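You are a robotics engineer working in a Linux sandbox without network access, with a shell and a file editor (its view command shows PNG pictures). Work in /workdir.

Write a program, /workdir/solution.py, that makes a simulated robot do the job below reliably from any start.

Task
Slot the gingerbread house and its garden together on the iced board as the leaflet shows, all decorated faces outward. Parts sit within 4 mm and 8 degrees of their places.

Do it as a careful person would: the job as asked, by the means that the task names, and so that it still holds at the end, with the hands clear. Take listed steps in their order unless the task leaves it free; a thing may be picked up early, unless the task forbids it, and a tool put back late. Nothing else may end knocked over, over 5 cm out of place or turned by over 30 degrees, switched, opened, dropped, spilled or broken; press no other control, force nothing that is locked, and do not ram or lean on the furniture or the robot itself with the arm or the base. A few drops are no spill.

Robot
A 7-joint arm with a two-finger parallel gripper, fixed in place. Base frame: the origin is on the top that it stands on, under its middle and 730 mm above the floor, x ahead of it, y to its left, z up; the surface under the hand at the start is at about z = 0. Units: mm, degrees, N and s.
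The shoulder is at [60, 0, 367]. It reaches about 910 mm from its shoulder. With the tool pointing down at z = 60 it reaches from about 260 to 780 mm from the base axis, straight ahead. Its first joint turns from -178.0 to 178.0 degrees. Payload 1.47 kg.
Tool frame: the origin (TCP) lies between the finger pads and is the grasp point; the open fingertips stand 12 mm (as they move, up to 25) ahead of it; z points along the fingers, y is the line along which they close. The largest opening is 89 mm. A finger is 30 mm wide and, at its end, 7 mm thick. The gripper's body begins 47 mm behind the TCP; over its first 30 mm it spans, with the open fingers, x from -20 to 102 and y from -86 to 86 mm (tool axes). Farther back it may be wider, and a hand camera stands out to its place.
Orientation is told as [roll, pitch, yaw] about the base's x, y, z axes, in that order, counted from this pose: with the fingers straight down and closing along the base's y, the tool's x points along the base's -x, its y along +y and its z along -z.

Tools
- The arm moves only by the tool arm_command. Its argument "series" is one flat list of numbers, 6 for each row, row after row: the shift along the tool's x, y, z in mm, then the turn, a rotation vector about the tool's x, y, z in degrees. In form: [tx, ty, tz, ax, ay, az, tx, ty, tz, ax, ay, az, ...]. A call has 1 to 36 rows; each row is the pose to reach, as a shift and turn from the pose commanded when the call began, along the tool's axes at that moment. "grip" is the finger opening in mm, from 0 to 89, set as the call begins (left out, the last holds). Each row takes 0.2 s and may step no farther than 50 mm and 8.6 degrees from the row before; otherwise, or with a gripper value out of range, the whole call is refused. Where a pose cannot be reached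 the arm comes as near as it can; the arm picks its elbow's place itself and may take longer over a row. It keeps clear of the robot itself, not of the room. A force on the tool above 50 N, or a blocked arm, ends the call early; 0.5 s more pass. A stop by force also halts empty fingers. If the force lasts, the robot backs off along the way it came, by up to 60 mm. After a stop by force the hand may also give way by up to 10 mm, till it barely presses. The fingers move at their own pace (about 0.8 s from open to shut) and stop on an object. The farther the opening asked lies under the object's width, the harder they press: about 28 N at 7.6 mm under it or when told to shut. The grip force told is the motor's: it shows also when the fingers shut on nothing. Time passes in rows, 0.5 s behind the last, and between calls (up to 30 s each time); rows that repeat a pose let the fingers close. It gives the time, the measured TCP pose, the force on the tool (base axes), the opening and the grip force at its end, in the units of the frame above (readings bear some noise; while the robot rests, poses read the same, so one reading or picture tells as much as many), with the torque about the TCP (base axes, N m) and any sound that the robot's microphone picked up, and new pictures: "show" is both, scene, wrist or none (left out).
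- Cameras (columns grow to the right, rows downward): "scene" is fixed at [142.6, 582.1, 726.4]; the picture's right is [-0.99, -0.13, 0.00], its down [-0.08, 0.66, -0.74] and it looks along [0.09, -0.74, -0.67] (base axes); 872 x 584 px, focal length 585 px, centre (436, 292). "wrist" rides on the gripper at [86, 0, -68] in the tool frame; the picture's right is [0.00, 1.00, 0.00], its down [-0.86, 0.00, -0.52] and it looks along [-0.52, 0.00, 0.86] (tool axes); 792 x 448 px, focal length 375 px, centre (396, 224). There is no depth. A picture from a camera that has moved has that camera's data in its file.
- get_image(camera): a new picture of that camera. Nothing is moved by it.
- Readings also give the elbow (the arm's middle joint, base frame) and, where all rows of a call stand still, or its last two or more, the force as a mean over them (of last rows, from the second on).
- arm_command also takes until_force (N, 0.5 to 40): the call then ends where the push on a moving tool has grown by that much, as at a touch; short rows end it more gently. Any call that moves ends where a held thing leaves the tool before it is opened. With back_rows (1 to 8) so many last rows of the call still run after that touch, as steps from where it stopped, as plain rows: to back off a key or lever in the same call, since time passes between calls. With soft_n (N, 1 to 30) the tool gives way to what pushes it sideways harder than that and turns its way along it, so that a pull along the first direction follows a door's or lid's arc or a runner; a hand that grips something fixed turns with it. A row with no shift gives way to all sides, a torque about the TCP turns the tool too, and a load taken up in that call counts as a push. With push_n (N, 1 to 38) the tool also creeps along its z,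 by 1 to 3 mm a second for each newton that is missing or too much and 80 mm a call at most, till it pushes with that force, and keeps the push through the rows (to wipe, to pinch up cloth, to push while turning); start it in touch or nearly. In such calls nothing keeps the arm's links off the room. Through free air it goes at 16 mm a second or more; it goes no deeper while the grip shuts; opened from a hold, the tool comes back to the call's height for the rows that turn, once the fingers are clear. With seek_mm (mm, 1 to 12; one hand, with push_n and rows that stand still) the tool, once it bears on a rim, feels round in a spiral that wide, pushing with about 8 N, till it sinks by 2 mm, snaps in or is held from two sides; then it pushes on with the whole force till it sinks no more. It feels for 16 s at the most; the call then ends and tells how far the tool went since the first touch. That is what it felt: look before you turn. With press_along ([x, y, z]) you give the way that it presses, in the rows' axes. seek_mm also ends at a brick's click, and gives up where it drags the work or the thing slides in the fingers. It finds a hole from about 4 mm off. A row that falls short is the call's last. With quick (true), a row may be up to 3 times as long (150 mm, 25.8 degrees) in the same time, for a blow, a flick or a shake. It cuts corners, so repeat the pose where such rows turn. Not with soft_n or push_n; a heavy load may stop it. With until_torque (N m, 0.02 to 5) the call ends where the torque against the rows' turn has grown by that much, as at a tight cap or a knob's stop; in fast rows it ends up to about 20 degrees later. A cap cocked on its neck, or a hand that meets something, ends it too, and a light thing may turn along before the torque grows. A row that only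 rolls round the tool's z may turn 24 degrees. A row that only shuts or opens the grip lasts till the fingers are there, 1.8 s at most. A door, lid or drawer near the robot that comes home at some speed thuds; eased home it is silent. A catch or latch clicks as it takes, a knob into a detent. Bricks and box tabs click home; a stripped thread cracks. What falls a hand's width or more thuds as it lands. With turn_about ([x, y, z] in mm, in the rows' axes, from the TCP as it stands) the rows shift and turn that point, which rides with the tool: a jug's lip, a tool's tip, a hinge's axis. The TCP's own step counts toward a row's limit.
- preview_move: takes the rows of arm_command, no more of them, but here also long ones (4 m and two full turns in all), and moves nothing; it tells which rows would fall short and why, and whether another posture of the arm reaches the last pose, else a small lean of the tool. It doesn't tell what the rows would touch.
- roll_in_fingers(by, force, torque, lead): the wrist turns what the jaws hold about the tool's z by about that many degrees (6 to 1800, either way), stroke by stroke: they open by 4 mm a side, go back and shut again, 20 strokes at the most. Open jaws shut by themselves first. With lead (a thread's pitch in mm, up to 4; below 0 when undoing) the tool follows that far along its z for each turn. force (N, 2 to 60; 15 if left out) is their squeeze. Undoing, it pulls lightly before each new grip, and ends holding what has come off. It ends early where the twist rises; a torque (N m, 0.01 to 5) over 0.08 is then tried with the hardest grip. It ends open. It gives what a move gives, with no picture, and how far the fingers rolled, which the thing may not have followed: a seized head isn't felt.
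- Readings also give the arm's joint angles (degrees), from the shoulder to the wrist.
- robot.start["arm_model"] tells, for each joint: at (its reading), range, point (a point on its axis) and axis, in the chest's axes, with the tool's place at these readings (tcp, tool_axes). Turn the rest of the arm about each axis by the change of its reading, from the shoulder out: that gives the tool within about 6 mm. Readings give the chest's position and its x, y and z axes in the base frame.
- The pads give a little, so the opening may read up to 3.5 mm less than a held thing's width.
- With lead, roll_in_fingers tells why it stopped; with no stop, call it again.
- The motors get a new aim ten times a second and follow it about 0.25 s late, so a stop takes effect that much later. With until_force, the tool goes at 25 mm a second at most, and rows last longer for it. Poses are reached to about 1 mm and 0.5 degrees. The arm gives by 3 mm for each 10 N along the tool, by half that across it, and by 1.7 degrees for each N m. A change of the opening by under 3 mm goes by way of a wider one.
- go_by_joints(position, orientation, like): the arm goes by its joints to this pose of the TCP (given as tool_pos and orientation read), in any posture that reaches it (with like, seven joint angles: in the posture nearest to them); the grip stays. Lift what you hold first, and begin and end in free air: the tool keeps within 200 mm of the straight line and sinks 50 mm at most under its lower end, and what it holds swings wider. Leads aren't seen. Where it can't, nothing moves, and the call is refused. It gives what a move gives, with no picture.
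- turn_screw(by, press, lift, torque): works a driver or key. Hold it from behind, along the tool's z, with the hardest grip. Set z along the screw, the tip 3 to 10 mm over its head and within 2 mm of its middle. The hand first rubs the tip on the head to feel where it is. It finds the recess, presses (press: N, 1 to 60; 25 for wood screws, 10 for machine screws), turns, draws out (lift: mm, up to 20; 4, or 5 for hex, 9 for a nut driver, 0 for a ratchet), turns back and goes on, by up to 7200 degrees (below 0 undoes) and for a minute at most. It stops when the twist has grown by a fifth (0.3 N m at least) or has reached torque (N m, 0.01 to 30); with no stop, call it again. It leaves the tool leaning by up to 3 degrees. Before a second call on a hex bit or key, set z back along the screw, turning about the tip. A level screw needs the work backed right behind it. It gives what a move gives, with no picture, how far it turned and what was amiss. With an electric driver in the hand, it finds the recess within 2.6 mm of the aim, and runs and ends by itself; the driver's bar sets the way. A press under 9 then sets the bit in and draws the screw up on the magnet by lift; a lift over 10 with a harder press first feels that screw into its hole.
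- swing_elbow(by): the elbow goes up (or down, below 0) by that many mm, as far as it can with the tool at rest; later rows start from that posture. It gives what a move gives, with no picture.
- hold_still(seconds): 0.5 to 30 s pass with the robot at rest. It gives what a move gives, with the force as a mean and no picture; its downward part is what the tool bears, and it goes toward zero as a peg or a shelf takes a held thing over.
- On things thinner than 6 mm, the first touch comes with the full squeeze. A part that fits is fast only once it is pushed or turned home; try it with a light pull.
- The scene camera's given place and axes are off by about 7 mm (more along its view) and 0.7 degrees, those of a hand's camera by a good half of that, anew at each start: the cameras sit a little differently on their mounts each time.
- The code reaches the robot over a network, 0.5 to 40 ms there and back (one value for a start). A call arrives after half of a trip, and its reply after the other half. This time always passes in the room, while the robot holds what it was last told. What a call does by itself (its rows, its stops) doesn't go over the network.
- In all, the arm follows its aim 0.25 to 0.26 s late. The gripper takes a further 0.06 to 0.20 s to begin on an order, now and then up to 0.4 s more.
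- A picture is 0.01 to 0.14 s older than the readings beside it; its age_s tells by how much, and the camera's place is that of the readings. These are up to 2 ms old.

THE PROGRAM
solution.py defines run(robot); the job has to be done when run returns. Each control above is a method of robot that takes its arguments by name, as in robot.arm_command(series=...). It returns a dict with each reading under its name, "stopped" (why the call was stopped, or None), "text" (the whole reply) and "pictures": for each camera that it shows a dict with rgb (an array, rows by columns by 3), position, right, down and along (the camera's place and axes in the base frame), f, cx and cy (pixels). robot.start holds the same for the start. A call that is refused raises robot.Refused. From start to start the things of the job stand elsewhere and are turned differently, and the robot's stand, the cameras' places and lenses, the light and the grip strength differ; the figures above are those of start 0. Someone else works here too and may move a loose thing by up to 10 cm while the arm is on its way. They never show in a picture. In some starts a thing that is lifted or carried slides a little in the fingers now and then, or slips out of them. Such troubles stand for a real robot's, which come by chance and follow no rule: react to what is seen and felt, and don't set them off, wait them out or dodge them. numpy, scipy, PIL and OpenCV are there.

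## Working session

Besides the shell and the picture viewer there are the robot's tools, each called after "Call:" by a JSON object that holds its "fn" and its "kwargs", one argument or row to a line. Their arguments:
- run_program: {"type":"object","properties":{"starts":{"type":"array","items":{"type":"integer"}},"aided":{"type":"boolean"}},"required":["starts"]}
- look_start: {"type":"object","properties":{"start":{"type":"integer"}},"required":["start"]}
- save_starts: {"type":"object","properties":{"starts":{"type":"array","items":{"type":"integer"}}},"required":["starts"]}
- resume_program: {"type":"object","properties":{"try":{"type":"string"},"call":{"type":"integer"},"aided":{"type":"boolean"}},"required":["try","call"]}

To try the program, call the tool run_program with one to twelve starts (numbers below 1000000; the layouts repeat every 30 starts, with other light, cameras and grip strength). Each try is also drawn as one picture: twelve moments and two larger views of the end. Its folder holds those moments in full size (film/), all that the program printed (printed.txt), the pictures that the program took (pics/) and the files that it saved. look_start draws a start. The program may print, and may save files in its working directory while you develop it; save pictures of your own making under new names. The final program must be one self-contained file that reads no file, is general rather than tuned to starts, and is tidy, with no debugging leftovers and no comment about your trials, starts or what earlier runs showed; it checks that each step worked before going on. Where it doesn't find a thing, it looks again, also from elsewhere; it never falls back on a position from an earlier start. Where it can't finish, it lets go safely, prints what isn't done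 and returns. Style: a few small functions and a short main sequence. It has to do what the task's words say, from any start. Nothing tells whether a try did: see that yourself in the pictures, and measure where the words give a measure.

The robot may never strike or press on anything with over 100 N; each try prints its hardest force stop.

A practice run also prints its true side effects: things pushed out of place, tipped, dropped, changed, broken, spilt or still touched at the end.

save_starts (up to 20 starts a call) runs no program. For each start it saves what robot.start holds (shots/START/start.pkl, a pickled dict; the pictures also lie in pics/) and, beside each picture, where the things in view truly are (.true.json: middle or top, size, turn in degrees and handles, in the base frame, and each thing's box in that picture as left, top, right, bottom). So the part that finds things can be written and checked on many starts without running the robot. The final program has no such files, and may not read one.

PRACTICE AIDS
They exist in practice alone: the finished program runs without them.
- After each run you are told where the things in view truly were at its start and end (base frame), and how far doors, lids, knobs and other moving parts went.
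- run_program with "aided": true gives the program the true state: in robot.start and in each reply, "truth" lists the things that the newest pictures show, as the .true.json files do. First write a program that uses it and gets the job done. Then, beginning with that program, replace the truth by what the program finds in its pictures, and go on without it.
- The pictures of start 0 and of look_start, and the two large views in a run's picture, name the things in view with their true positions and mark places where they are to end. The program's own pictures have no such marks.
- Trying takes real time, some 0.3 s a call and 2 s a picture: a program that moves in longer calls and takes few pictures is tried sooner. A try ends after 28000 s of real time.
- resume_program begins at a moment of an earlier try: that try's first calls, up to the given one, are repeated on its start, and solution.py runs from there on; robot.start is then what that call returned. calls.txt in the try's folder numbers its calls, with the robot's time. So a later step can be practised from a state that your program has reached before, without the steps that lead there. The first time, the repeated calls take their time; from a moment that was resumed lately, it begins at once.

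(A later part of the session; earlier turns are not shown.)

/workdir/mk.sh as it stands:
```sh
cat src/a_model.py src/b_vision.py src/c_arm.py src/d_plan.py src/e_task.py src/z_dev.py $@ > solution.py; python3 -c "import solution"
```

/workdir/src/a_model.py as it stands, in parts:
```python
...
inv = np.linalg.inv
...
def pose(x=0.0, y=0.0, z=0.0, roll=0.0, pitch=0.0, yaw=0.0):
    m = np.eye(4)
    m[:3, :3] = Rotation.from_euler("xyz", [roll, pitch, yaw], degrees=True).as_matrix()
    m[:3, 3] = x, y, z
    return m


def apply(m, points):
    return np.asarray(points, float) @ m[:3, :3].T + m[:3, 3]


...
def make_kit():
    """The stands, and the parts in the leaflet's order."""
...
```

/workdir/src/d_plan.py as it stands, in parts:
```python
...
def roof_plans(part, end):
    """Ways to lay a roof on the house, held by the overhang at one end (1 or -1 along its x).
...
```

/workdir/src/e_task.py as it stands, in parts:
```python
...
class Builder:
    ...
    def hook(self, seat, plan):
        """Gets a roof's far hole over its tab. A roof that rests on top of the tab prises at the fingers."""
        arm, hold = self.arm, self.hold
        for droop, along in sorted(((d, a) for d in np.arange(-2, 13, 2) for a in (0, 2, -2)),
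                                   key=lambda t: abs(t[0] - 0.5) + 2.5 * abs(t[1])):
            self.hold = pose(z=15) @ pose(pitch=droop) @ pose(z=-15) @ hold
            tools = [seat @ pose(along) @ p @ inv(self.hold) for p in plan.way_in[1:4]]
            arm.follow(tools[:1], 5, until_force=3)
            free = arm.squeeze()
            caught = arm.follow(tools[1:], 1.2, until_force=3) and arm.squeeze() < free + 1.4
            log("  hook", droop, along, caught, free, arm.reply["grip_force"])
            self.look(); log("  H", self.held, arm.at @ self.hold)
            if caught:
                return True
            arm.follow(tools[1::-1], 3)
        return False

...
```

```bash
cd /workdir; cat src/d_plan.py src/z_dev.py; cat lg.sh res.py v1.py
```

```text
# ---------------------------------------------------------------- planning a transfer

# The hand as boxes in the tool frame: x from, x to, half its y, z from, z to.
HAND = np.array([(-15, 15, 14, -18, 25), (-11, 11, 21, -18, 15), (-10, 10, 32, -47, -18), (-10, 10, 45, -47, -27),
                 (-10, 10, 60, -60, -33), (-20, 20, 55, -77, -47), (-37, 37, 55, -160, -77),
                 (-62, 105, 20, -120, -82), (65, 105, 45, -100, -47), (-48, 48, 48, -290, -160)], float)
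PLINTH = slab(145, 178, 60, 110, 10).points + [-7, 68, 0]
HALF_TURN = pose(yaw=180)


@dataclass
class Plan:
    grasp: np.ndarray           # the tool's pose in the part's frame
    seat: np.ndarray            # where the part goes
    way_out: list               # the part's poses against its old seat
    way_in: list                # and against its new one, from hovering to seated
    cost: float = 0.0
    force: float = 2.9
    height: float = CRUISE
    step: float = BRISK


def upright_plans(part, seats, travel):
    """Ways to take a part by its top and to lower it into one of the seats."""
    ways = [pose(z=16)], [pose(z=travel + 50), pose(z=travel + 3), pose(z=-1)]
    for seat in seats:
        for side in (0, 180):
            for lean in range(-50, 51, 5):
                tip = pose(z=part.height - part.depth, pitch=lean)
                camera_low = max(0, lean * (1 if side else -1) - 10)
                yield Plan(tip @ pose(z=FINGERTIP, yaw=side) @ FINGERS_DOWN, seat, *ways,
                           cost=0.1 * abs(lean) + 0.3 * camera_low)


def roof_plans(part, end):
    """Ways to lay a roof on the house, held by the overhang at one end (1 or -1 along its x).

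    A pinch so far off the middle cannot hold it upright. So it is pivoted on its far corner till it hangs,
    and brought in flatter than the gables till its far hole rests on its tab.
    """
    flip = pose(yaw=90 - 90 * end)
    grasp = flip @ pose(66, 0, 48, pitch=33) @ pose(z=FINGERTIP) @ FINGERS_DOWN
    way_out = [flip @ pose(slide - 75, 0, lift, pitch=-tilt) @ pose(75) @ flip for tilt, slide, lift in
               ((2, 0.1, 0), (5.5, 0.8, 0), (10, 15, 0), (18, 45, 0), (26, 70, 0), (34, 92, 0), (42, 112, 0),
                (50, 130, 0), (54, 130, 16), (62, 225, 110))]
    hole = pose(-49 * end, 4, 69)
    way_in = [hole @ pose(0, -gap, up, roll=-flatter, yaw=-raised_end * end) @ inv(hole)
              for flatter, raised_end, gap, up in
              ((16, 8, 75, 20), (14, 8, 17, 1.5), (11, 8, 9, 1), (7, 8, 4, 0.3), (0, 7.5, 2.5, 0), (0, 0, -0.7, 0))]
    yield Plan(grasp, part.goal, way_out, way_in, force=4.2, height=365, step=22)


def clearance(tool, points):
    """The gap between the hand and the nearest of the points."""
    x, y, z = apply(inv(tool), points).T[:, :, None]
    gaps = np.array([np.maximum(HAND[:, 0] - x, x - HAND[:, 1]), abs(y) - HAND[:, 2],
                     np.maximum(HAND[:, 3] - z, z - HAND[:, 4])])
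    return (norm(np.maximum(gaps, 0), axis=0) + np.minimum(gaps.max(axis=0), 0)).min()


def ease(tool):
    """How far a pose lies inside the arm's reach, roughly in mm."""
    _, radius, height, _, roll, yaw = to_polar(tool)
    return min((radius - 195) / 2, (710 - np.hypot(radius, min(height - SHOULDER[2], 0) or
                                                   height + 110 - SHOULDER[2])) / 2, 170 - abs(yaw + roll / 2 - 180))


def ranked(plans, source, stand, others):
    """The plans in which the hand meets none of the other parts, those with the most room at both ends first."""
    points = np.vstack([apply(p.stand.place @ p.seat, p.solid.points[::2]) for p in others])
    scored = []
    for plan in plans:
        tools = source @ plan.grasp, stand.place @ plan.seat @ plan.grasp
        gap, plinth_gap = (min(clearance(tool, cloud) for tool in tools) for cloud in (points, PLINTH))
        if gap > 0:
            scored.append((min(15, 3 * gap, 3 * plinth_gap, *map(ease, tools)) - plan.cost, plan))
    return [plan for _, plan in sorted(scored, key=lambda entry: -entry[0])]


import pickle
_LOG=[]; _LOOKS=[]; _B=[]; _STATES=[]; _TRUTH=[None]
RESUME=None
def _fmt(a):
    if isinstance(a,(float,np.floating)): return '%.2f'%a
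    if isinstance(a,(list,tuple,np.ndarray)): return '['+' '.join(_fmt(b) for b in a)+']'
    return str(a)
def _versus(part,at):
    c=apply(at,[0,0,part.height/2]); T=[t for t in _TRUTH[0] or [] if t['name']!='iced board' and abs(max(t['size'])-max(part.height,np.ptp(part.outline[:,0])))<12]
    if not T: return '-'
    t=min(T,key=lambda t:norm(t['centre']-c))
    if norm(t['centre']-c)>60: return '-'
    return 'true'+_fmt(np.round((t['centre']-c)@at[:3,:3],1)).replace('0 ',' ').replace('0]',']')+' yaw %.0f tilt %s'%((t['yaw']-heading(at[:,0])+90)%180-90,t['tilt'])
def log(*a):
    a=list(a); b=_B[0]
    if len(a)>2 and isinstance(a[1],Part):
        if a[0]=='  held': a[3]=_fmt(to_twist(pose(z=-15)@a[3][0]@inv(b.hold)@pose(z=15)))+' %.2f F %.1f'%(a[3][1],b.arm.reply['grip_force'])
        a[1:3]=[_versus(a[1],a[2])]
    if a[0]=='    pinch':
        if 'pinch' in _LOG[-1]: _LOG[-1]+=' %.1f/%.1f'%tuple(a[1:]); return
        a=['  pinch %.1f/%.1f'%tuple(a[1:])]
    _LOG.append('%6.1f c%d #%d '%(b.arm.reply['clock'],b.arm.robot.calls,len(_LOOKS))+' '.join(map(_fmt,a)))
class _Robot:
    def __init__(self,robot): self.r=robot; self.start=robot.start; self.Refused=robot.Refused; self.calls=RESUME['calls'] if RESUME else 0
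    def __getattr__(self,name):
        def f(**k):
            self.calls+=1
            try: r=getattr(self.r,name)(**k)
            except self.Refused as e:
                self.calls-=1; log('  REFUSED',name,str(e)[:150]); raise
            t=r.get('text','')
            if name=='preview_move':
                if 'short' in t: log('  PREVIEW',len(k['series'])//6,t[t.find('(row'):][:75])
                return r
            if r.get('pictures') and r.get('truth'): _TRUTH[0]=r['truth']
            if 'heard' in t: log('  HEARD',t[t.index('heard'):][:60].replace('\n',' '))
            if 'reach' in t or 'short' in t: log('  SHORT',name,r['joint angles'],t[max(t.find('reach'),t.find('short'))-60:][:160].replace('\n',' '))
            elif r.get('stopped') and 'changed by' not in r['stopped']: log('  STOP',r['stopped'][:80],r['contact_force'])
            return r
        return f
_init=Builder.__init__
def _i(self,robot): _init(self,robot); _B.append(self)
Builder.__init__=_i
def _state(b):
    return dict(places=[s.place for s in b.stands],parts=[(b.stands.index(p.stand) if p.stand else None,p.seat) for p in b.parts],load=b.hold if b.held else None,mount=b.eyes.mount,wood=b.eyes.wood,calls=b.arm.robot.calls)
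_look=Arm.look
def _l(self,*a,**k):
    v=_look(self,*a,**k); b=_B[0]
    _LOOKS.append(dict(_state(b),at=self.at,grip=self.reply['grip_width'],q=self.reply['joint angles'],pic={c:{k:x for k,x in p.items() if k!='rgb'} for c,p in self.reply['pictures'].items()},truth=self.reply.get('truth')))
    return v
Arm.look=_l
_survey=Builder.survey
def _s(b):
    if not RESUME: return _survey(b)
    for s,p in zip(b.stands,RESUME['places']): s.place=np.array(p)
    for p,(k,seat) in zip(b.parts,RESUME['parts']): p.stand=b.stands[k]; p.seat=np.array(seat)
    b.eyes.mount=np.array(RESUME['mount']); b.eyes.wood=RESUME['wood']; log('resumed')
Builder.survey=_s
_fit_in=Builder.fit_in
STOP_AT=99
def _f(b,part):
    k=b.parts.index(part)
    if RESUME and k<RESUME['next']: return
    _STATES.append(dict(_state(b),next=k))
    if k>=STOP_AT: raise SystemExit
    return _fit_in(b,part)
Builder.fit_in=_f
_run=run
def run(robot):
    import time; t0=time.process_time()
    try: _run(_Robot(robot))
    except SystemExit: pass
    finally:
        open('log.txt','w').write('\n'.join(_LOG)+'\n'); pickle.dump(_LOOKS,open('looks.pkl','wb')); pickle.dump(_STATES,open('states.pkl','wb'))
        print('cpu %.0f'%(time.process_time()-t0),'clock',_B[0].arm.reply['clock'],'last:',_LOG[-1][:150] if _LOG else '')
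# usage: lg.sh RUN [grep -v pattern]
for d in runs/$1*; do echo "== $d"; grep -v -E "${2:-sight|pinch|grasp}" $d/log.txt | awk '/PREVIEW/{n++; if(n>2)next} !/PREVIEW/{n=0} {print}' | sed -E 's/([0-9]\.[0-9])[0-9]/\1/g; s/ +/ /g; s/-0\.0\b/0/g; s/\b0\.0\b/0/g' | cut -c1-170; done
import sys,pickle,numpy as np
S=[s for s in pickle.load(open(f'runs/{sys.argv[1]}/states.pkl','rb')) if s['next']==int(sys.argv[2])][0]
def lit(x):
    if isinstance(x,np.ndarray): return x.tolist()
    if isinstance(x,np.floating): return float(x)
    if isinstance(x,(list,tuple)): return [lit(y) for y in x]
    if isinstance(x,dict): return {k:lit(v) for k,v in x.items()}
    return x
open('src/x_resume.py','w').write('RESUME=%r\n'%lit(S)+('STOP_AT=%s\n'%sys.argv[3] if len(sys.argv)>3 else '')); print('call',S['calls'])
import sys
exec(open('rd.py').read())
L=looks(sys.argv[1]); idx=[int(a) for a in sys.argv[2].split(',')]
sheet([bright(img(L[i]),1.3) for i in idx],'v/a.png',cols=2,scale=float(sys.argv[3]) if len(sys.argv)>3 else 1)
```

```bash
cd /workdir; cat src/b_vision.py; cat t20.py; cat rd.py
```

```text
# ---------------------------------------------------------------- seeing

def finger(side, opening):
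    outline = np.array([(-2, 28), (10, 28), (11, 18), (18, 17), (22, -12), (45, -30), (-2, -30)])
    return Solid(UNKNOWN, (outline + [opening / 2, 0]) * [side, 1], 36, pose(yaw=90))


def sample(image, pixels, outside=np.nan, how=cv2.INTER_LINEAR):
    """The image at a two-dimensional array of pixels."""
    return cv2.remap(image, pixels.astype(np.float32), None, how, borderValue=outside)


class View:
    """A picture, reduced to its warmth: low on icing and racks, higher on wood, highest on biscuit."""
    FINE = 3

    def __init__(self, picture, hidden=()):
        self.rgb = np.asarray(picture["rgb"], np.float32)
        red, green, blue = np.log(self.rgb + 6).transpose(2, 0, 1)
        self.warmth = red - blue + 3 * np.maximum(green - red - 0.15, 0)
        self.brightness = green
        self.camera = np.eye(4)
        self.camera[:3] = np.transpose([picture[k] for k in ("right", "down", "along", "position")])
        self.focal, self.centre = picture["f"], np.array([picture["cx"], picture["cy"]]) - 0.5
        self.hidden = list(hidden)

    def project(self, points, place, mount):
        seen = apply(inv(self.camera @ mount) @ place, points)
        return self.centre + self.focal * seen[..., :2] / np.maximum(seen[..., 2:], 5)

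    def render(self, solids, mount):
        """The class that each pixel would show, on a finer grid; solids are (solid, place, floor)."""
        image = np.full(np.array(self.warmth.shape) * self.FINE, WOOD, np.uint8)
        for solid, place, floor in sorted([*solids, *self.hidden], key=lambda s: s[0].kind):
            faces = np.maximum(apply(place, solid.faces), [-np.inf, -np.inf, floor])
            near, far = np.round(self.project(faces, np.eye(4), mount) * self.FINE * 8).astype(np.int32)
            sides = np.stack([near, far, np.roll(far, 1, 0), np.roll(near, 1, 0)], axis=1)
            for polygon in (near, far, *sides):
                cv2.fillPoly(image, [polygon], solid.kind, shift=3)
        return image

    def classes(self, image, pixels):
        return sample(image, pixels * self.FINE, UNKNOWN, cv2.INTER_NEAREST)

    def match(self, solids, place, image, mount, reach):
        """Finds the silhouette of the solids within so many pixels of where it is expected.

        Gives the points (in the frame of place), the normals and the pixels where they were found,
        and how many were looked for.
        """
        points, tangents, kinds = [], [], []
        for solid, at, floor in solids:
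            clear = apply(at, solid.points)[:, 2] > floor + 2
            points.append(apply(inv(place) @ at, solid.points[clear]))
            tangents.append(solid.tangents[clear] @ (inv(place) @ at)[:3, :3].T)
            kinds.append(np.full(clear.sum(), solid.kind))
        points, tangents, kinds = map(np.concatenate, (points, tangents, kinds))
        pixels = self.project(points, place, mount)
        normals = (self.project(points + tangents, place, mount) - pixels) @ [[0, 1], [-1, 0]]
        normals /= norm(normals, axis=1, keepdims=True) + 1e-9
        steps = np.array([-3, -0.5, 0.5, 3])[:, None]
        a, b, c, d = self.classes(image, pixels[:, None] + normals[:, None] * steps).T.astype(int)
        edge = (a == b) & (c == d) & (b != c) & (np.maximum(b, c) < UNKNOWN) & ((b == kinds) | (c == kinds))
        points, pixels, normals = points[edge], pixels[edge], (normals * np.sign(c - b)[:, None])[edge]
        if not edge.any():
            return points, normals, pixels, 0
        steps = np.arange(-reach - 1.5, reach + 1.6, 0.5)
        profile = sample(self.warmth, pixels[:, None] + normals[:, None] * steps[:, None])
        rise = np.nan_to_num(profile[:, 6:] - profile[:, :-6]) * (1 - 0.4 * (steps[3:-3] / reach) ** 2)
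        pixels = pixels + normals * steps[3 + rise.argmax(axis=1), None]
        offset = self.halfway(pixels, normals)
        found = (rise.max(axis=1) > 0.2) & (abs(offset) < 1.5)
        return points[found], normals[found], (pixels + normals * offset[:, None])[found], len(found)

    def halfway(self, pixels, normals):
        """How far along each normal the colour is halfway between that of the two sides."""
        steps = np.linspace(-3, 3, 13)
        colours = sample(self.rgb, pixels[:, None] + normals[:, None] * steps[:, None], [np.nan] * 3)
        first, last = colours[:, :2].mean(axis=1), colours[:, -2:].mean(axis=1)
        shares = np.einsum("nkc,nc->nk", colours[:, 2:-2] - first[:, None], last - first)
        shares /= ((last - first) ** 2).sum(axis=1, keepdims=True) + 1
        return (0.5 - np.clip(shares, 0, 1)).sum(axis=1) * 0.5


def solids_on(stand, parts):
    """What a stand and its parts add to a picture, as View.render takes it."""
    return ([(solid, stand.place, -np.inf) for solid in stand.slabs]
            + [(p.solid, stand.place @ p.seat, stand.top) for p in parts if p.stand is stand])


def probes(stand, parts):
    """Points on and around a stand, by what they should show and by their height."""
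    rim = stand.slabs[-1].points[::12, :2]
    inward = np.sign(rim) * (abs(rim) > abs(rim).max(axis=0) - 8)
    found = {("raised", stand.top): [rim - 7 * inward, rim * 0.6], ("table", 5): [rim + 16 * inward]}
    for x, y, yaw, length in stand.slots:
        along = np.outer(np.arange(4 - length / 2, length / 2, 6), [1, 0, 0])
        found.setdefault(("slot", stand.top), []).append(apply(pose(x, y, yaw=yaw), along)[:, :2])
    for part in (p for p in parts if p.stand is stand):
        points = apply(part.seat, part.solid.points[::2] * [0.7, 0, 1])
        for level in (40, 70, 100, 130):
            found.setdefault(("biscuit", level), []).append(points[abs(points[:, 2] - level) < 6, :2])
    return {key: np.vstack(points) for key, points in found.items()}


class Eyes:
    """Finds the stands in wrist pictures, and learns how that camera sits on its mount."""
    CELL = 5.0
    GRID = np.mgrid[-150:850:CELL, -900:900:CELL].transpose(1, 2, 0)

    def __init__(self, stands, parts):
        self.stands, self.parts = stands, parts
        self.mount = np.eye(4)
        self.wood = None

    def scenery(self):
        return [s for stand in self.stands if stand.place is not None for s in solids_on(stand, self.parts)]

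    def from_above(self, view, image, height):
        """An image that goes with the view, laid out on the grid at that height."""
        pixels = view.project(np.insert(self.GRID, 2, height, axis=2), np.eye(4), self.mount)
        return np.where(view.classes(view.render([], self.mount), pixels) == UNKNOWN, np.nan, sample(image, pixels))

    def evidence(self, views, kind, height):
        """A map of the table: above 0 where the views show that kind of thing, below where they don't."""
        maps = []
        for view in views:
            grey, biscuit = view.warmth < self.wood - 0.27, view.warmth > self.wood + 0.3
            dark = cv2.morphologyEx(view.brightness, cv2.MORPH_BLACKHAT, np.ones((25, 25))) > 0.3
            image = {"raised": 2.0 * (grey | biscuit) - 1, "table": 1 - 2.0 * grey - biscuit,
                     "slot": 2.0 * dark - 1, "biscuit": 2.0 * biscuit - 1}[kind]
            maps.append(self.from_above(view, image.astype(np.float32), height))
        return np.nansum(maps, axis=0) / np.maximum(np.isfinite(maps).sum(axis=0), 1)

    def candidates(self, views, stand):
        """The three places that suit the stand best, with their scores; near its last place, if it has one."""
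        points = probes(stand, self.parts)
        maps = {key: np.pad(self.evidence(views, *key), 50).astype(np.float32) for key in points}
        rows, columns = self.GRID.shape[:2]
        yaws, allowed = np.arange(0, 360, 4), True
        if stand.place is not None:
            yaws = heading(stand.place[:, 0]) + np.arange(-60, 61, 4)
            allowed = norm(self.GRID - stand.place[:2, 3], axis=2) < 170
        ranked = []
        for yaw in yaws:
            score = np.where(allowed, np.zeros((rows, columns)), -np.inf)
            for key, group in points.items():
                cells = np.round(group @ pose(yaw=yaw)[:2, :2].T / self.CELL).astype(int) + 50
                count = sum(len(others) for (kind, _), others in points.items() if kind == key[0])
                score += sum(maps[key][i:i + rows, j:j + columns] for i, j in cells) / count
            ranked.append((score.max(), pose(*self.GRID.reshape(-1, 2)[score.argmax()], yaw=yaw)))
        best = []
        for score, place in sorted(ranked, key=lambda entry: -entry[0]):
            if all(norm(to_twist(inv(other) @ place)) > 20 for _, other in best):
                best.append((score, place))
        return best[:3]

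    def search(self, views, stand):
        """Puts the stand where the views show it best."""
        if self.wood is None:
            self.wood = np.nanmedian([self.from_above(v, v.warmth, 0)[50:130] for v in views])
        results = []
        for score, stand.place in self.candidates(views, stand):
            self.fit(views, [stand], (12, 6))
            results.append((score + 3 * self.agreement(views, stand, within=3), stand.place))
        stand.place = max(results, key=lambda entry: entry[0])[1]

    def fit(self, views, stands, reaches, calibrate=False):
        """Lays the stands' silhouettes onto the views, searching ever closer around them."""
        def unpack(x):
            places = [s.place @ pose(*step[:2], yaw=step[2]) for s, step in zip(stands, x.reshape(-1, 3))]
            return places, self.mount @ from_twist(x[-6:]) if calibrate else self.mount

        def misses(x):
            places, mount = unpack(x)
            return np.concatenate([((view.project(points, places[i], mount) - found) * normals).sum(axis=1)
                                   for view, i, (points, normals, found, _) in matches]
                                  + [0.1 * x, to_twist(mount) * np.repeat([0.1, 1.0], 3)])

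        for reach in reaches:
            images = [view.render(self.scenery(), self.mount) for view in views]
            matches = [(view, i, view.match(solids_on(stand, self.parts), stand.place, image, self.mount, reach))
                       for view, image in zip(views, images) for i, stand in enumerate(stands)]
            result = least_squares(misses, np.zeros(3 * len(stands) + 6 * calibrate), loss="cauchy",
                                   f_scale=reach / 5, max_nfev=15)
            places, self.mount = unpack(result.x)
            for stand, place in zip(stands, places):
                stand.place = place

    def agreement(self, views, stand, solids=None, within=1.5):
        """The share of a stand's silhouette, or of that of some solids on it, that the views show."""
        hits = sought = 0
        for view in views:
            points, normals, found, count = view.match(solids or solids_on(stand, self.parts), stand.place,
                                                       view.render(self.scenery(), self.mount), self.mount, 4)
            hits += (norm(view.project(points, stand.place, self.mount) - found, axis=1) < within).sum()
            sought += count
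        return hits / max(sought, 20)

    def fit_held(self, view, part, tool, hold):
        """The pose in the tool frame at which the view shows a held part, and the share of its silhouette found."""
        def place(x):
            return tool @ pose(z=15) @ from_twist(x) @ pose(z=-15) @ hold

        def misses(x):
            return np.r_[((view.project(points, place(x), self.mount) - found) * normals).sum(axis=1),
                         x * [0.1, 0.3, 0.1, 0.5, 0.1, 0.5]]

        slide = np.zeros(6)
        for reach in (10, 5, 2.5):
            solids = [(part.solid, place(slide), -np.inf)]
            image = view.render(self.scenery() + solids, self.mount)
            points, normals, found, count = view.match(solids, place(slide), image, self.mount, reach)
            slide = least_squares(misses, slide, loss="cauchy", f_scale=reach / 5, max_nfev=15).x
        return inv(tool) @ place(slide), (abs(misses(slide)[:-6]) < 1).sum() / max(count, 20)
exec(open('rd.py').read()); exec(open('src/d_plan.py').read())
stands,parts=make_kit(); p=next(roof_plans(parts[5],1)); hold=inv(p.grasp)
h2=pose(z=15) @ pose(pitch=5) @ pose(z=-15) @ hold
print(apply(inv(hold)@h2,[0,0,50]))
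exec(open('dev.py').read())
import glob,os
def looks(run):
    L=pickle.load(open(f'runs/{run}/looks.pkl','rb'))
    for cam in ('wrist','scene'):
        fs=sorted(glob.glob(f'runs/{run}/pics/*_{cam}.png'),key=lambda f:int(os.path.basename(f).split('_')[0]))[1:]
        for l,f in zip([l for l in L if cam in l['pic']],fs): l['pic'][cam]['file']=f
    return [None]+L
def img(l,cam='wrist'): return cv2.imread(l['pic'][cam]['file'])[...,::-1]
def bright(i,g=1.6): return np.clip(i*g,0,255).astype('u1')
```

View /workdir/start0/pics/000_scene.png

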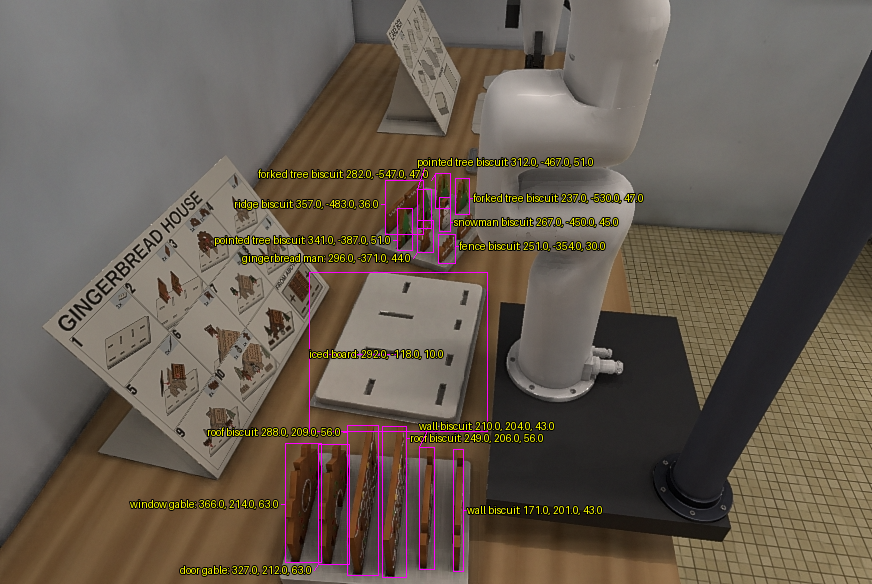

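```bash
cd /workdir; sed -i 's/pose(z=15) @ pose(pitch=droop) @ pose(z=-15) @ hold/pose(z=15) @ pose(pitch=-droop) @ pose(z=-15) @ hold/' src/e_task.py
cat > t20.py <<'E'
exec(open('rd.py').read()); exec(open('src/d_plan.py').read())
stands,parts=make_kit()
for end in (1,-1):
    p=next(roof_plans(parts[5],end)); hold=inv(p.grasp)
    h2=pose(z=15) @ pose(pitch=-5) @ pose(z=-15) @ hold
    print(apply(inv(hold)@h2,[0,0,50]))
E
python3 t20.py; sh mk.sh; cat src/x_prev.py | cut -c1-1500
```

```text
[ 0.82851316  0.         43.79734013]
[-8.28513163e-01  1.01463599e-16  4.37973401e+01]
LAY={0: [(292.0, -118.0, -94.0), (268.7, 207.2, -86.0), (289.3, -458.4, -110.0)], 1: [(278.0, 28.0, -88.0), (232.5, 314.0, -92.0), (204.1, -289.8, -87.0)], 2: [(282.0, 51.0, -87.0), (236.6, 330.9, -87.0), (346.3, -316.7, -79.0)], 3: [(279.0, 40.0, -98.0), (227.5, 349.3, -89.0), (226.7, -331.0, -82.0)], 4: [(248.0, 240.0, -88.0), (269.5, 560.0, -90.0), (316.1, -99.6, -104.0)], 5: [(264.0, 34.0, -99.0), (281.3, 350.4, -79.0), (226.1, -325.1, -73.0)], 6: [(251.0, 251.0, -88.0), (304.6, 536.1, -93.0), (322.3, -115.3, -101.0)], 7: [(262.0, 235.0, -98.0), (225.0, 546.9, -103.0), (257.7, -110.1, -67.0)], 8: [(252.0, 331.0, -83.0), (246.6, 665.1, -93.0), (303.1, -13.4, -76.0)], 9: [(445.0, -168.0, 137.0), (698.9, -338.3, 127.0), (308.7, 173.6, 116.0)], 10: [(260.0, -67.0, -87.0), (254.5, 244.3, -89.0), (225.8, -422.7, -63.0)], 11: [(271.0, 43.0, -83.0), (190.5, 337.0, -90.0), (139.7, -315.0, -98.0)], 12: [(267.0, 221.0, -89.0), (176.6, 544.6, -88.0), (274.3, -113.4, -110.0)], 13: [(500.0, 93.0, -135.0), (664.4, 357.7, -116.0), (245.3, -135.4, -110.0)], 14: [(241.0, 220.0, -91.0), (328.4, 533.6, -98.0), (323.0, -92.0, -90.0)], 15: [(297.0, 142.0, -86.0), (224.7, 434.2, -86.0), (207.6, -214.0, -102.0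)], 16: [(292.0, 47.0, -88.0), (190.9, 330.5, -95.0), (160.1, -304.6, -104.0)], 17: [(405.0, 73.0, -139.0), (648.1, 271.9, -135.0), (224.0, -256.1, -119.0)], 18: [(260.0, -50.0, -94.0), (317.9, 241.5, -85.0), (287.8, -412.8, -69.0)], 19: [(312.0, 243.0, -87.0), (230.5, 549.0, -90.0), (270.2

def _run(robot):
    b=Builder(robot); arm=b.arm
    arm.follow([raised(arm.at,400)]); arm.grip(15); out=[]
    chunk={-455:0}.get(round(robot.start['tool_pos'][1]),None)
    chunk=sorted(LAY,key=lambda s:min(norm(np.array(LAY[s][0][:2])-t['centre'][:2]) for t in robot.start['truth'] if t['name']=='iced board'))[0]%5
    for s in [s for s in LAY if s%5==chunk]:
        stands,parts=make_kit(); board=stands[0]; o='%2d'%s; rack=None
        for st,p in zip(stands,LAY[s]): st.place=pose(p[0],p[1],yaw=p[2])
        for part in parts:
            if part.outline is ROOF:
                end=1 if part.goal[1,0]>0 else -1; part.seat=pose(0,19.5,6,yaw=90-90*end); plans=roof_plans(part,end)
            else: plans=upright_plans(part,[part.goal]+[part.goal@HALF_TURN]*part.two_faced,part.travel)
            plans=ranked(plans,part,board,parts); log(s,part.name)
            if part.stand is not rack:
                rack=part.stand; arm.swing_to(from_polar(heading(rack.place[:2,3]-[60,0]),330,640))
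            r='X'
            for i,plan in enumerate(plans[:40]):
                if arm.reaches(plan.legs(arm.at,part.stand.place@part.seat,board)):
                    r='%d%s'%(i,'w' if plan.width>8 else 't' if plan.turn else ''); break
            o+=' %4s'%(r if plans else 'none'); part.stand=board; part.seat=plan.seat if plans else part.goal
        print(o)
```

Call:
{"fn": "run_program", "kwargs": {
  "starts": [17,19,16,0,26,9],
  "aided": true
}}

```text
start 17: the program ran to its end; ended at 266 s after 193 calls; force stops 0; side effects: none; picture: runs/028_start17/film.png
truly, at the start (base frame, mm): iced board middle [405.0, 73.0, 10.0], turned -139.0 degrees; ridge biscuit middle [287.0, -291.0, 36.0], turned -119.0 degrees; door gable middle [689.0, 231.0, 63.0], turned -135.0 degrees; window gable middle [717.0, 203.0, 63.0], turned -135.0 degrees; chimney biscuit middle [120.0, -295.0, 36.0], turned -119.0 degrees; gingerbread man middle [245.0, -170.0, 44.0], turned -119.0 degrees; snowman biscuit middle [203.0, -244.0, 45.0], turned -119.0 degrees; wall biscuit middle [579.0, 342.0, 43.0], turned -135.0 degrees; roof biscuit middle [634.0, 286.0, 56.0], turned -135.0 degrees; forked tree biscuit middle [162.0, -318.0, 47.0], turned -119.0 degrees; pointed tree biscuit middle [287.0, -194.0, 51.0], turned -119.0 degrees; fence biscuit middle [203.0, -146.0, 30.0], turned -119.0 degrees; wall biscuit middle [607.0, 314.0, 43.0], turned -135.0 degrees; roof biscuit middle [662.0, 259.0, 56.0], turned -135.0 degrees; forked tree biscuit middle [203.0, -342.0, 47.0], turned -119.0 degrees; pointed tree biscuit middle [245.0, -268.0, 51.0], turned -119.0 degrees
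truly, at the end (base frame, mm): iced board middle [405.0, 73.0, 10.0], turned -139.0 degrees; ridge biscuit middle [287.0, -291.0, 36.0], turned -119.0 degrees; door gable middle [689.0, 231.0, 63.0], turned -135.0 degrees; window gable middle [454.0, 15.0, 76.0], turned 41.0 degrees; chimney biscuit middle [120.0, -295.0, 36.0], turned -119.0 degrees; gingerbread man middle [245.0, -170.0, 44.0], turned -119.0 degrees; snowman biscuit middle [203.0, -244.0, 45.0], turned -119.0 degrees; wall biscuit middle [459.0, 79.0, 44.0], turned 131.0 degrees; roof biscuit middle [634.0, 286.0, 56.0], turned -135.0 degrees; forked tree biscuit middle [162.0, -318.0, 47.0], turned -119.0 degrees; pointed tree biscuit middle [287.0, -194.0, 51.0], turned -119.0 degrees; fence biscuit middle [203.0, -146.0, 30.0], turned -119.0 degrees; wall biscuit middle [391.0, 20.0, 44.0], turned -49.0 degrees; roof biscuit middle [662.0, 259.0, 56.0], turned -135.0 degrees; forked tree biscuit middle [203.0, -342.0, 47.0], turned -119.0 degrees; pointed tree biscuit middle [245.0, -268.0, 51.0], turned -119.0 degrees
Not finished: the fingers met something above the door gable
cpu 14 clock 266.0 last:  260.1 c190 #28   sight large rack 0.92 [-0.07 -0.38 -0.19]

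start 19: the program ran to its end; ended at 753 s after 588 calls; force stops 0; side effects: ginger roof2 is still touched; picture: runs/028_start19/film.png
truly, at the start (base frame, mm): iced board middle [312.0, 243.0, 10.0], turned -87.0 degrees; ridge biscuit middle [342.0, -93.0, 36.0], turned -94.0 degrees; door gable middle [289.0, 549.0, 63.0], turned -90.0 degrees; window gable middle [328.0, 549.0, 63.0], turned -90.0 degrees; chimney biscuit middle [192.0, -167.0, 36.0], turned -94.0 degrees; gingerbread man middle [252.0, -1.0, 44.0], turned -94.0 degrees; snowman biscuit middle [246.0, -86.0, 45.0], turned -94.0 degrees; wall biscuit middle [133.0, 548.0, 43.0], turned -90.0 degrees; roof biscuit middle [211.0, 549.0, 56.0], turned -90.0 degrees; forked tree biscuit middle [240.0, -171.0, 47.0], turned -94.0 degrees; pointed tree biscuit middle [300.0, -5.0, 51.0], turned -94.0 degrees; fence biscuit middle [204.0, 2.0, 30.0], turned -94.0 degrees; wall biscuit middle [172.0, 549.0, 43.0], turned -90.0 degrees; roof biscuit middle [250.0, 549.0, 56.0], turned -90.0 degrees; forked tree biscuit middle [288.0, -174.0, 47.0], turned -94.0 degrees; pointed tree biscuit middle [294.0, -89.0, 51.0], turned -94.0 degrees
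truly, at the end (base frame, mm): iced board middle [312.0, 243.0, 10.0], turned -87.0 degrees; ridge biscuit middle [342.0, 245.0, 137.0], turned 4.0 degrees; door gable middle [297.0, 242.0, 76.0], turned -87.0 degrees; window gable middle [387.0, 248.0, 76.0], turned 93.0 degrees; chimney biscuit middle [192.0, -167.0, 36.0], turned -94.0 degrees; gingerbread man middle [252.0, -1.0, 44.0], turned -94.0 degrees; snowman biscuit middle [246.0, -86.0, 45.0], turned -94.0 degrees; wall biscuit middle [340.0, 290.0, 44.0], turned -176.0 degrees; roof biscuit middle [211.0, 549.0, 56.0], turned -90.0 degrees; forked tree biscuit middle [240.0, -171.0, 47.0], turned -94.0 degrees; pointed tree biscuit middle [300.0, -5.0, 51.0], turned -94.0 degrees; fence biscuit middle [204.0, 2.0, 30.0], turned -94.0 degrees; wall biscuit middle [345.0, 200.0, 44.0], turned 4.0 degrees; roof biscuit middle [357.0, 169.0, 82.0], turned 22.0 degrees; forked tree biscuit middle [288.0, -174.0, 47.0], turned -94.0 degrees; pointed tree biscuit middle [294.0, -89.0, 51.0], turned -94.0 degrees
Not finished: the right roof does not go in
cpu 23 clock 753.3 last:  753.3 c587 #54   held true[9.7 0.5 -34.7] yaw 24 tilt 56 [0.00 0.00 0.00 0.00 0.00 0.00] 0.00 F 4.2

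start 16: the program ran to its end; ended at 128 s after 98 calls; force stops 0; side effects: none; picture: runs/028_start16/film.png
truly, at the start (base frame, mm): iced board middle [292.0, 47.0, 10.0], turned -88.0 degrees; ridge biscuit middle [230.0, -322.0, 36.0], turned -104.0 degrees; door gable middle [249.0, 325.0, 63.0], turned -95.0 degrees; window gable middle [288.0, 322.0, 63.0], turned -95.0 degrees; chimney biscuit middle [70.0, -371.0, 36.0], turned -104.0 degrees; gingerbread man middle [157.0, -217.0, 44.0], turned -104.0 degrees; snowman biscuit middle [137.0, -299.0, 45.0], turned -104.0 degrees; roof biscuit middle [172.0, 332.0, 56.0], turned -95.0 degrees; forked tree biscuit middle [117.0, -382.0, 47.0], turned -104.0 degrees; pointed tree biscuit middle [204.0, -228.0, 51.0], turned -104.0 degrees; fence biscuit middle [110.0, -205.0, 30.0], turned -104.0 degrees; roof biscuit middle [211.0, 328.0, 56.0], turned -95.0 degrees; forked tree biscuit middle [163.0, -393.0, 47.0], turned -104.0 degrees; pointed tree biscuit middle [183.0, -311.0, 51.0], turned -104.0 degrees; fence biscuit middle [90.0, -288.0, 30.0], turned -104.0 degrees; gingerbread house leaflet middle [560.0, -52.0, 133.0], turned -89.0 degrees
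truly, at the end (base frame, mm): iced board middle [292.0, 47.0, 10.0], turned -88.0 degrees; ridge biscuit middle [230.0, -322.0, 36.0], turned -104.0 degrees; door gable middle [249.0, 325.0, 63.0], turned -95.0 degrees; window gable middle [288.0, 322.0, 63.0], turned -95.0 degrees; chimney biscuit middle [70.0, -371.0, 36.0], turned -104.0 degrees; gingerbread man middle [157.0, -217.0, 44.0], turned -104.0 degrees; snowman biscuit middle [137.0, -299.0, 45.0], turned -104.0 degrees; wall biscuit middle [322.0, 93.0, 44.0], turned -178.0 degrees; roof biscuit middle [172.0, 332.0, 56.0], turned -95.0 degrees; forked tree biscuit middle [117.0, -382.0, 47.0], turned -104.0 degrees; pointed tree biscuit middle [204.0, -228.0, 51.0], turned -104.0 degrees; fence biscuit middle [110.0, -205.0, 30.0], turned -104.0 degrees; wall biscuit middle [133.0, 335.0, 43.0], turned -95.0 degrees; roof biscuit middle [211.0, 328.0, 56.0], turned -95.0 degrees; forked tree biscuit middle [163.0, -393.0, 47.0], turned -104.0 degrees; pointed tree biscuit middle [183.0, -311.0, 51.0], turned -104.0 degrees
Not finished: the fingers met something above the right wall
cpu 10 clock 127.9 last:  123.6 c95 #16   sight large rack 0.88 [-0.64 -0.39 -0.10]

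start 0: the program ran to its end; ended at 950 s after 769 calls; force stops 0; side effects: ginger roof1 is still touched; picture: runs/028_start0/film.png
truly, at the start (base frame, mm): iced board middle [292.0, -118.0, 10.0], turned -94.0 degrees; ridge biscuit middle [357.0, -483.0, 36.0], turned -110.0 degrees; door gable middle [327.0, 212.0, 63.0], turned -86.0 degrees; window gable middle [366.0, 214.0, 63.0], turned -86.0 degrees; chimney biscuit middle [192.0, -513.0, 36.0], turned -110.0 degrees; gingerbread man middle [296.0, -371.0, 44.0], turned -110.0 degrees; snowman biscuit middle [267.0, -450.0, 45.0], turned -110.0 degrees; wall biscuit middle [171.0, 201.0, 43.0], turned -86.0 degrees; roof biscuit middle [249.0, 206.0, 56.0], turned -86.0 degrees; forked tree biscuit middle [237.0, -530.0, 47.0], turned -110.0 degrees; pointed tree biscuit middle [341.0, -387.0, 51.0], turned -110.0 degrees; fence biscuit middle [251.0, -354.0, 30.0], turned -110.0 degrees; wall biscuit middle [210.0, 204.0, 43.0], turned -86.0 degrees; roof biscuit middle [288.0, 209.0, 56.0], turned -86.0 degrees; forked tree biscuit middle [282.0, -547.0, 47.0], turned -110.0 degrees; pointed tree biscuit middle [312.0, -467.0, 51.0], turned -110.0 degrees
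truly, at the end (base frame, mm): iced board middle [292.0, -119.0, 10.0], turned -94.0 degrees; ridge biscuit middle [323.0, -121.0, 137.0], turned 175.0 degrees; door gable middle [278.0, -117.0, 76.0], turned -94.0 degrees; window gable middle [367.0, -125.0, 76.0], turned 86.0 degrees; gingerbread man middle [296.0, -371.0, 44.0], turned -110.0 degrees; snowman biscuit middle [267.0, -450.0, 45.0], turned -110.0 degrees; wall biscuit middle [325.0, -76.0, 44.0], turned 175.0 degrees; roof biscuit middle [333.0, -46.0, 83.0], turned 157.0 degrees; forked tree biscuit middle [237.0, -530.0, 47.0], turned -110.0 degrees; pointed tree biscuit middle [341.0, -387.0, 51.0], turned -110.0 degrees; fence biscuit middle [251.0, -354.0, 30.0], turned -110.0 degrees; wall biscuit middle [319.0, -165.0, 44.0], turned -5.0 degrees; roof biscuit middle [319.0, -165.0, 100.0], turned -5.0 degrees; forked tree biscuit middle [282.0, -547.0, 47.0], turned -110.0 degrees; pointed tree biscuit middle [312.0, -467.0, 51.0], turned -110.0 degrees; fence biscuit middle [222.0, -434.0, 30.0], turned -110.0 degrees
Not finished: the left roof does not go in
cpu 27 clock 949.7 last:  949.7 c768 #76   held true[-9.0 -0.5 -34.3] yaw -24 tilt 57 [0.00 -0.00 -0.00 -0.00 0.00 -0.00] 0.05 F 4.6

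start 26: the program ran to its end; ended at 142 s after 102 calls; force stops 0; side effects: none; picture: runs/028_start26/film.png
truly, at the start (base frame, mm): iced board middle [291.0, -261.0, 10.0], turned -86.0 degrees; ridge biscuit middle [285.0, -595.0, 36.0], turned -74.0 degrees; door gable middle [387.0, 64.0, 63.0], turned -86.0 degrees; window gable middle [425.0, 67.0, 63.0], turned -86.0 degrees; chimney biscuit middle [170.0, -716.0, 36.0], turned -74.0 degrees; gingerbread man middle [170.0, -540.0, 44.0], turned -74.0 degrees; snowman biscuit middle [193.0, -621.0, 45.0], turned -74.0 degrees; wall biscuit middle [231.0, 53.0, 43.0], turned -86.0 degrees; roof biscuit middle [309.0, 59.0, 56.0], turned -86.0 degrees; forked tree biscuit middle [216.0, -703.0, 47.0], turned -74.0 degrees; pointed tree biscuit middle [216.0, -527.0, 51.0], turned -74.0 degrees; fence biscuit middle [123.0, -553.0, 30.0], turned -74.0 degrees; wall biscuit middle [270.0, 56.0, 43.0], turned -86.0 degrees; roof biscuit middle [348.0, 61.0, 56.0], turned -86.0 degrees; forked tree biscuit middle [262.0, -690.0, 47.0], turned -74.0 degrees; pointed tree biscuit middle [239.0, -608.0, 51.0], turned -74.0 degrees
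truly, at the end (base frame, mm): iced board middle [291.0, -261.0, 10.0], turned -86.0 degrees; ridge biscuit middle [285.0, -595.0, 36.0], turned -74.0 degrees; door gable middle [387.0, 64.0, 63.0], turned -86.0 degrees; window gable middle [425.0, 67.0, 63.0], turned -86.0 degrees; chimney biscuit middle [170.0, -716.0, 36.0], turned -74.0 degrees; gingerbread man middle [170.0, -540.0, 44.0], turned -74.0 degrees; snowman biscuit middle [193.0, -621.0, 45.0], turned -74.0 degrees; wall biscuit middle [318.0, -214.0, 44.0], turned -176.0 degrees; roof biscuit middle [309.0, 59.0, 56.0], turned -86.0 degrees; forked tree biscuit middle [216.0, -703.0, 47.0], turned -74.0 degrees; pointed tree biscuit middle [216.0, -527.0, 51.0], turned -74.0 degrees; fence biscuit middle [123.0, -553.0, 30.0], turned -74.0 degrees; wall biscuit middle [270.0, 56.0, 43.0], turned -86.0 degrees; roof biscuit middle [348.0, 61.0, 56.0], turned -86.0 degrees; forked tree biscuit middle [262.0, -690.0, 47.0], turned -74.0 degrees; pointed tree biscuit middle [239.0, -608.0, 51.0], turned -74.0 degrees
Not finished: the fingers met something above the right wall
cpu 10 clock 142.1 last:  137.7 c99 #16   sight large rack 0.92 [1.14 0.04 -0.28]

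start 9: the program ran to its end; ended at 942 s after 787 calls; force stops 0; side effects: ginger roof1 is still touched; picture: runs/028_start9/film.png
truly, at the start (base frame, mm): iced board middle [445.0, -168.0, 10.0], turned 137.0 degrees; ridge biscuit middle [244.0, 142.0, 36.0], turned 116.0 degrees; door gable middle [652.0, -374.0, 63.0], turned 127.0 degrees; window gable middle [621.0, -397.0, 63.0], turned 127.0 degrees; chimney biscuit middle [337.0, 281.0, 36.0], turned 116.0 degrees; gingerbread man middle [368.0, 107.0, 44.0], turned 116.0 degrees; snowman biscuit middle [331.0, 184.0, 45.0], turned 116.0 degrees; wall biscuit middle [777.0, -280.0, 43.0], turned 127.0 degrees; roof biscuit middle [715.0, -327.0, 56.0], turned 127.0 degrees; forked tree biscuit middle [294.0, 260.0, 47.0], turned 116.0 degrees; pointed tree biscuit middle [324.0, 86.0, 51.0], turned 116.0 degrees; fence biscuit middle [411.0, 128.0, 30.0], turned 116.0 degrees; wall biscuit middle [746.0, -303.0, 43.0], turned 127.0 degrees; roof biscuit middle [683.0, -350.0, 56.0], turned 127.0 degrees; forked tree biscuit middle [250.0, 239.0, 47.0], turned 116.0 degrees; pointed tree biscuit middle [287.0, 163.0, 51.0], turned 116.0 degrees
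truly, at the end (base frame, mm): iced board middle [445.0, -167.0, 10.0], turned 137.0 degrees; ridge biscuit middle [425.0, -189.0, 137.0], turned -132.0 degrees; door gable middle [454.0, -155.0, 76.0], turned 138.0 degrees; window gable middle [394.0, -223.0, 76.0], turned -42.0 degrees; chimney biscuit middle [337.0, 281.0, 36.0], turned 116.0 degrees; gingerbread man middle [368.0, 107.0, 44.0], turned 116.0 degrees; snowman biscuit middle [331.0, 184.0, 45.0], turned 116.0 degrees; forked tree biscuit middle [294.0, 260.0, 47.0], turned 116.0 degrees; pointed tree biscuit middle [324.0, 86.0, 51.0], turned 116.0 degrees; fence biscuit middle [411.0, 128.0, 30.0], turned 116.0 degrees; wall biscuit middle [391.0, -159.0, 44.0], turned -132.0 degrees; roof biscuit middle [391.0, -160.0, 100.0], turned -132.0 degrees; forked tree biscuit middle [250.0, 239.0, 47.0], turned 116.0 degrees; pointed tree biscuit middle [287.0, 163.0, 51.0], turned 116.0 degrees; fence biscuit middle [374.0, 205.0, 30.0], turned 116.0 degrees; large biscuit holder middle [699.0, -338.0, 9.0], turned 127.0 degrees
Not finished: the left roof does not go in
cpu 28 clock 942.0 last:  942.0 c786 #70   held true[9.9 -0.2 -34.3] yaw 25 tilt 57 [0.00 0.00 0.00 0.00 0.00 0.00] 0.00 F 4.4
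```

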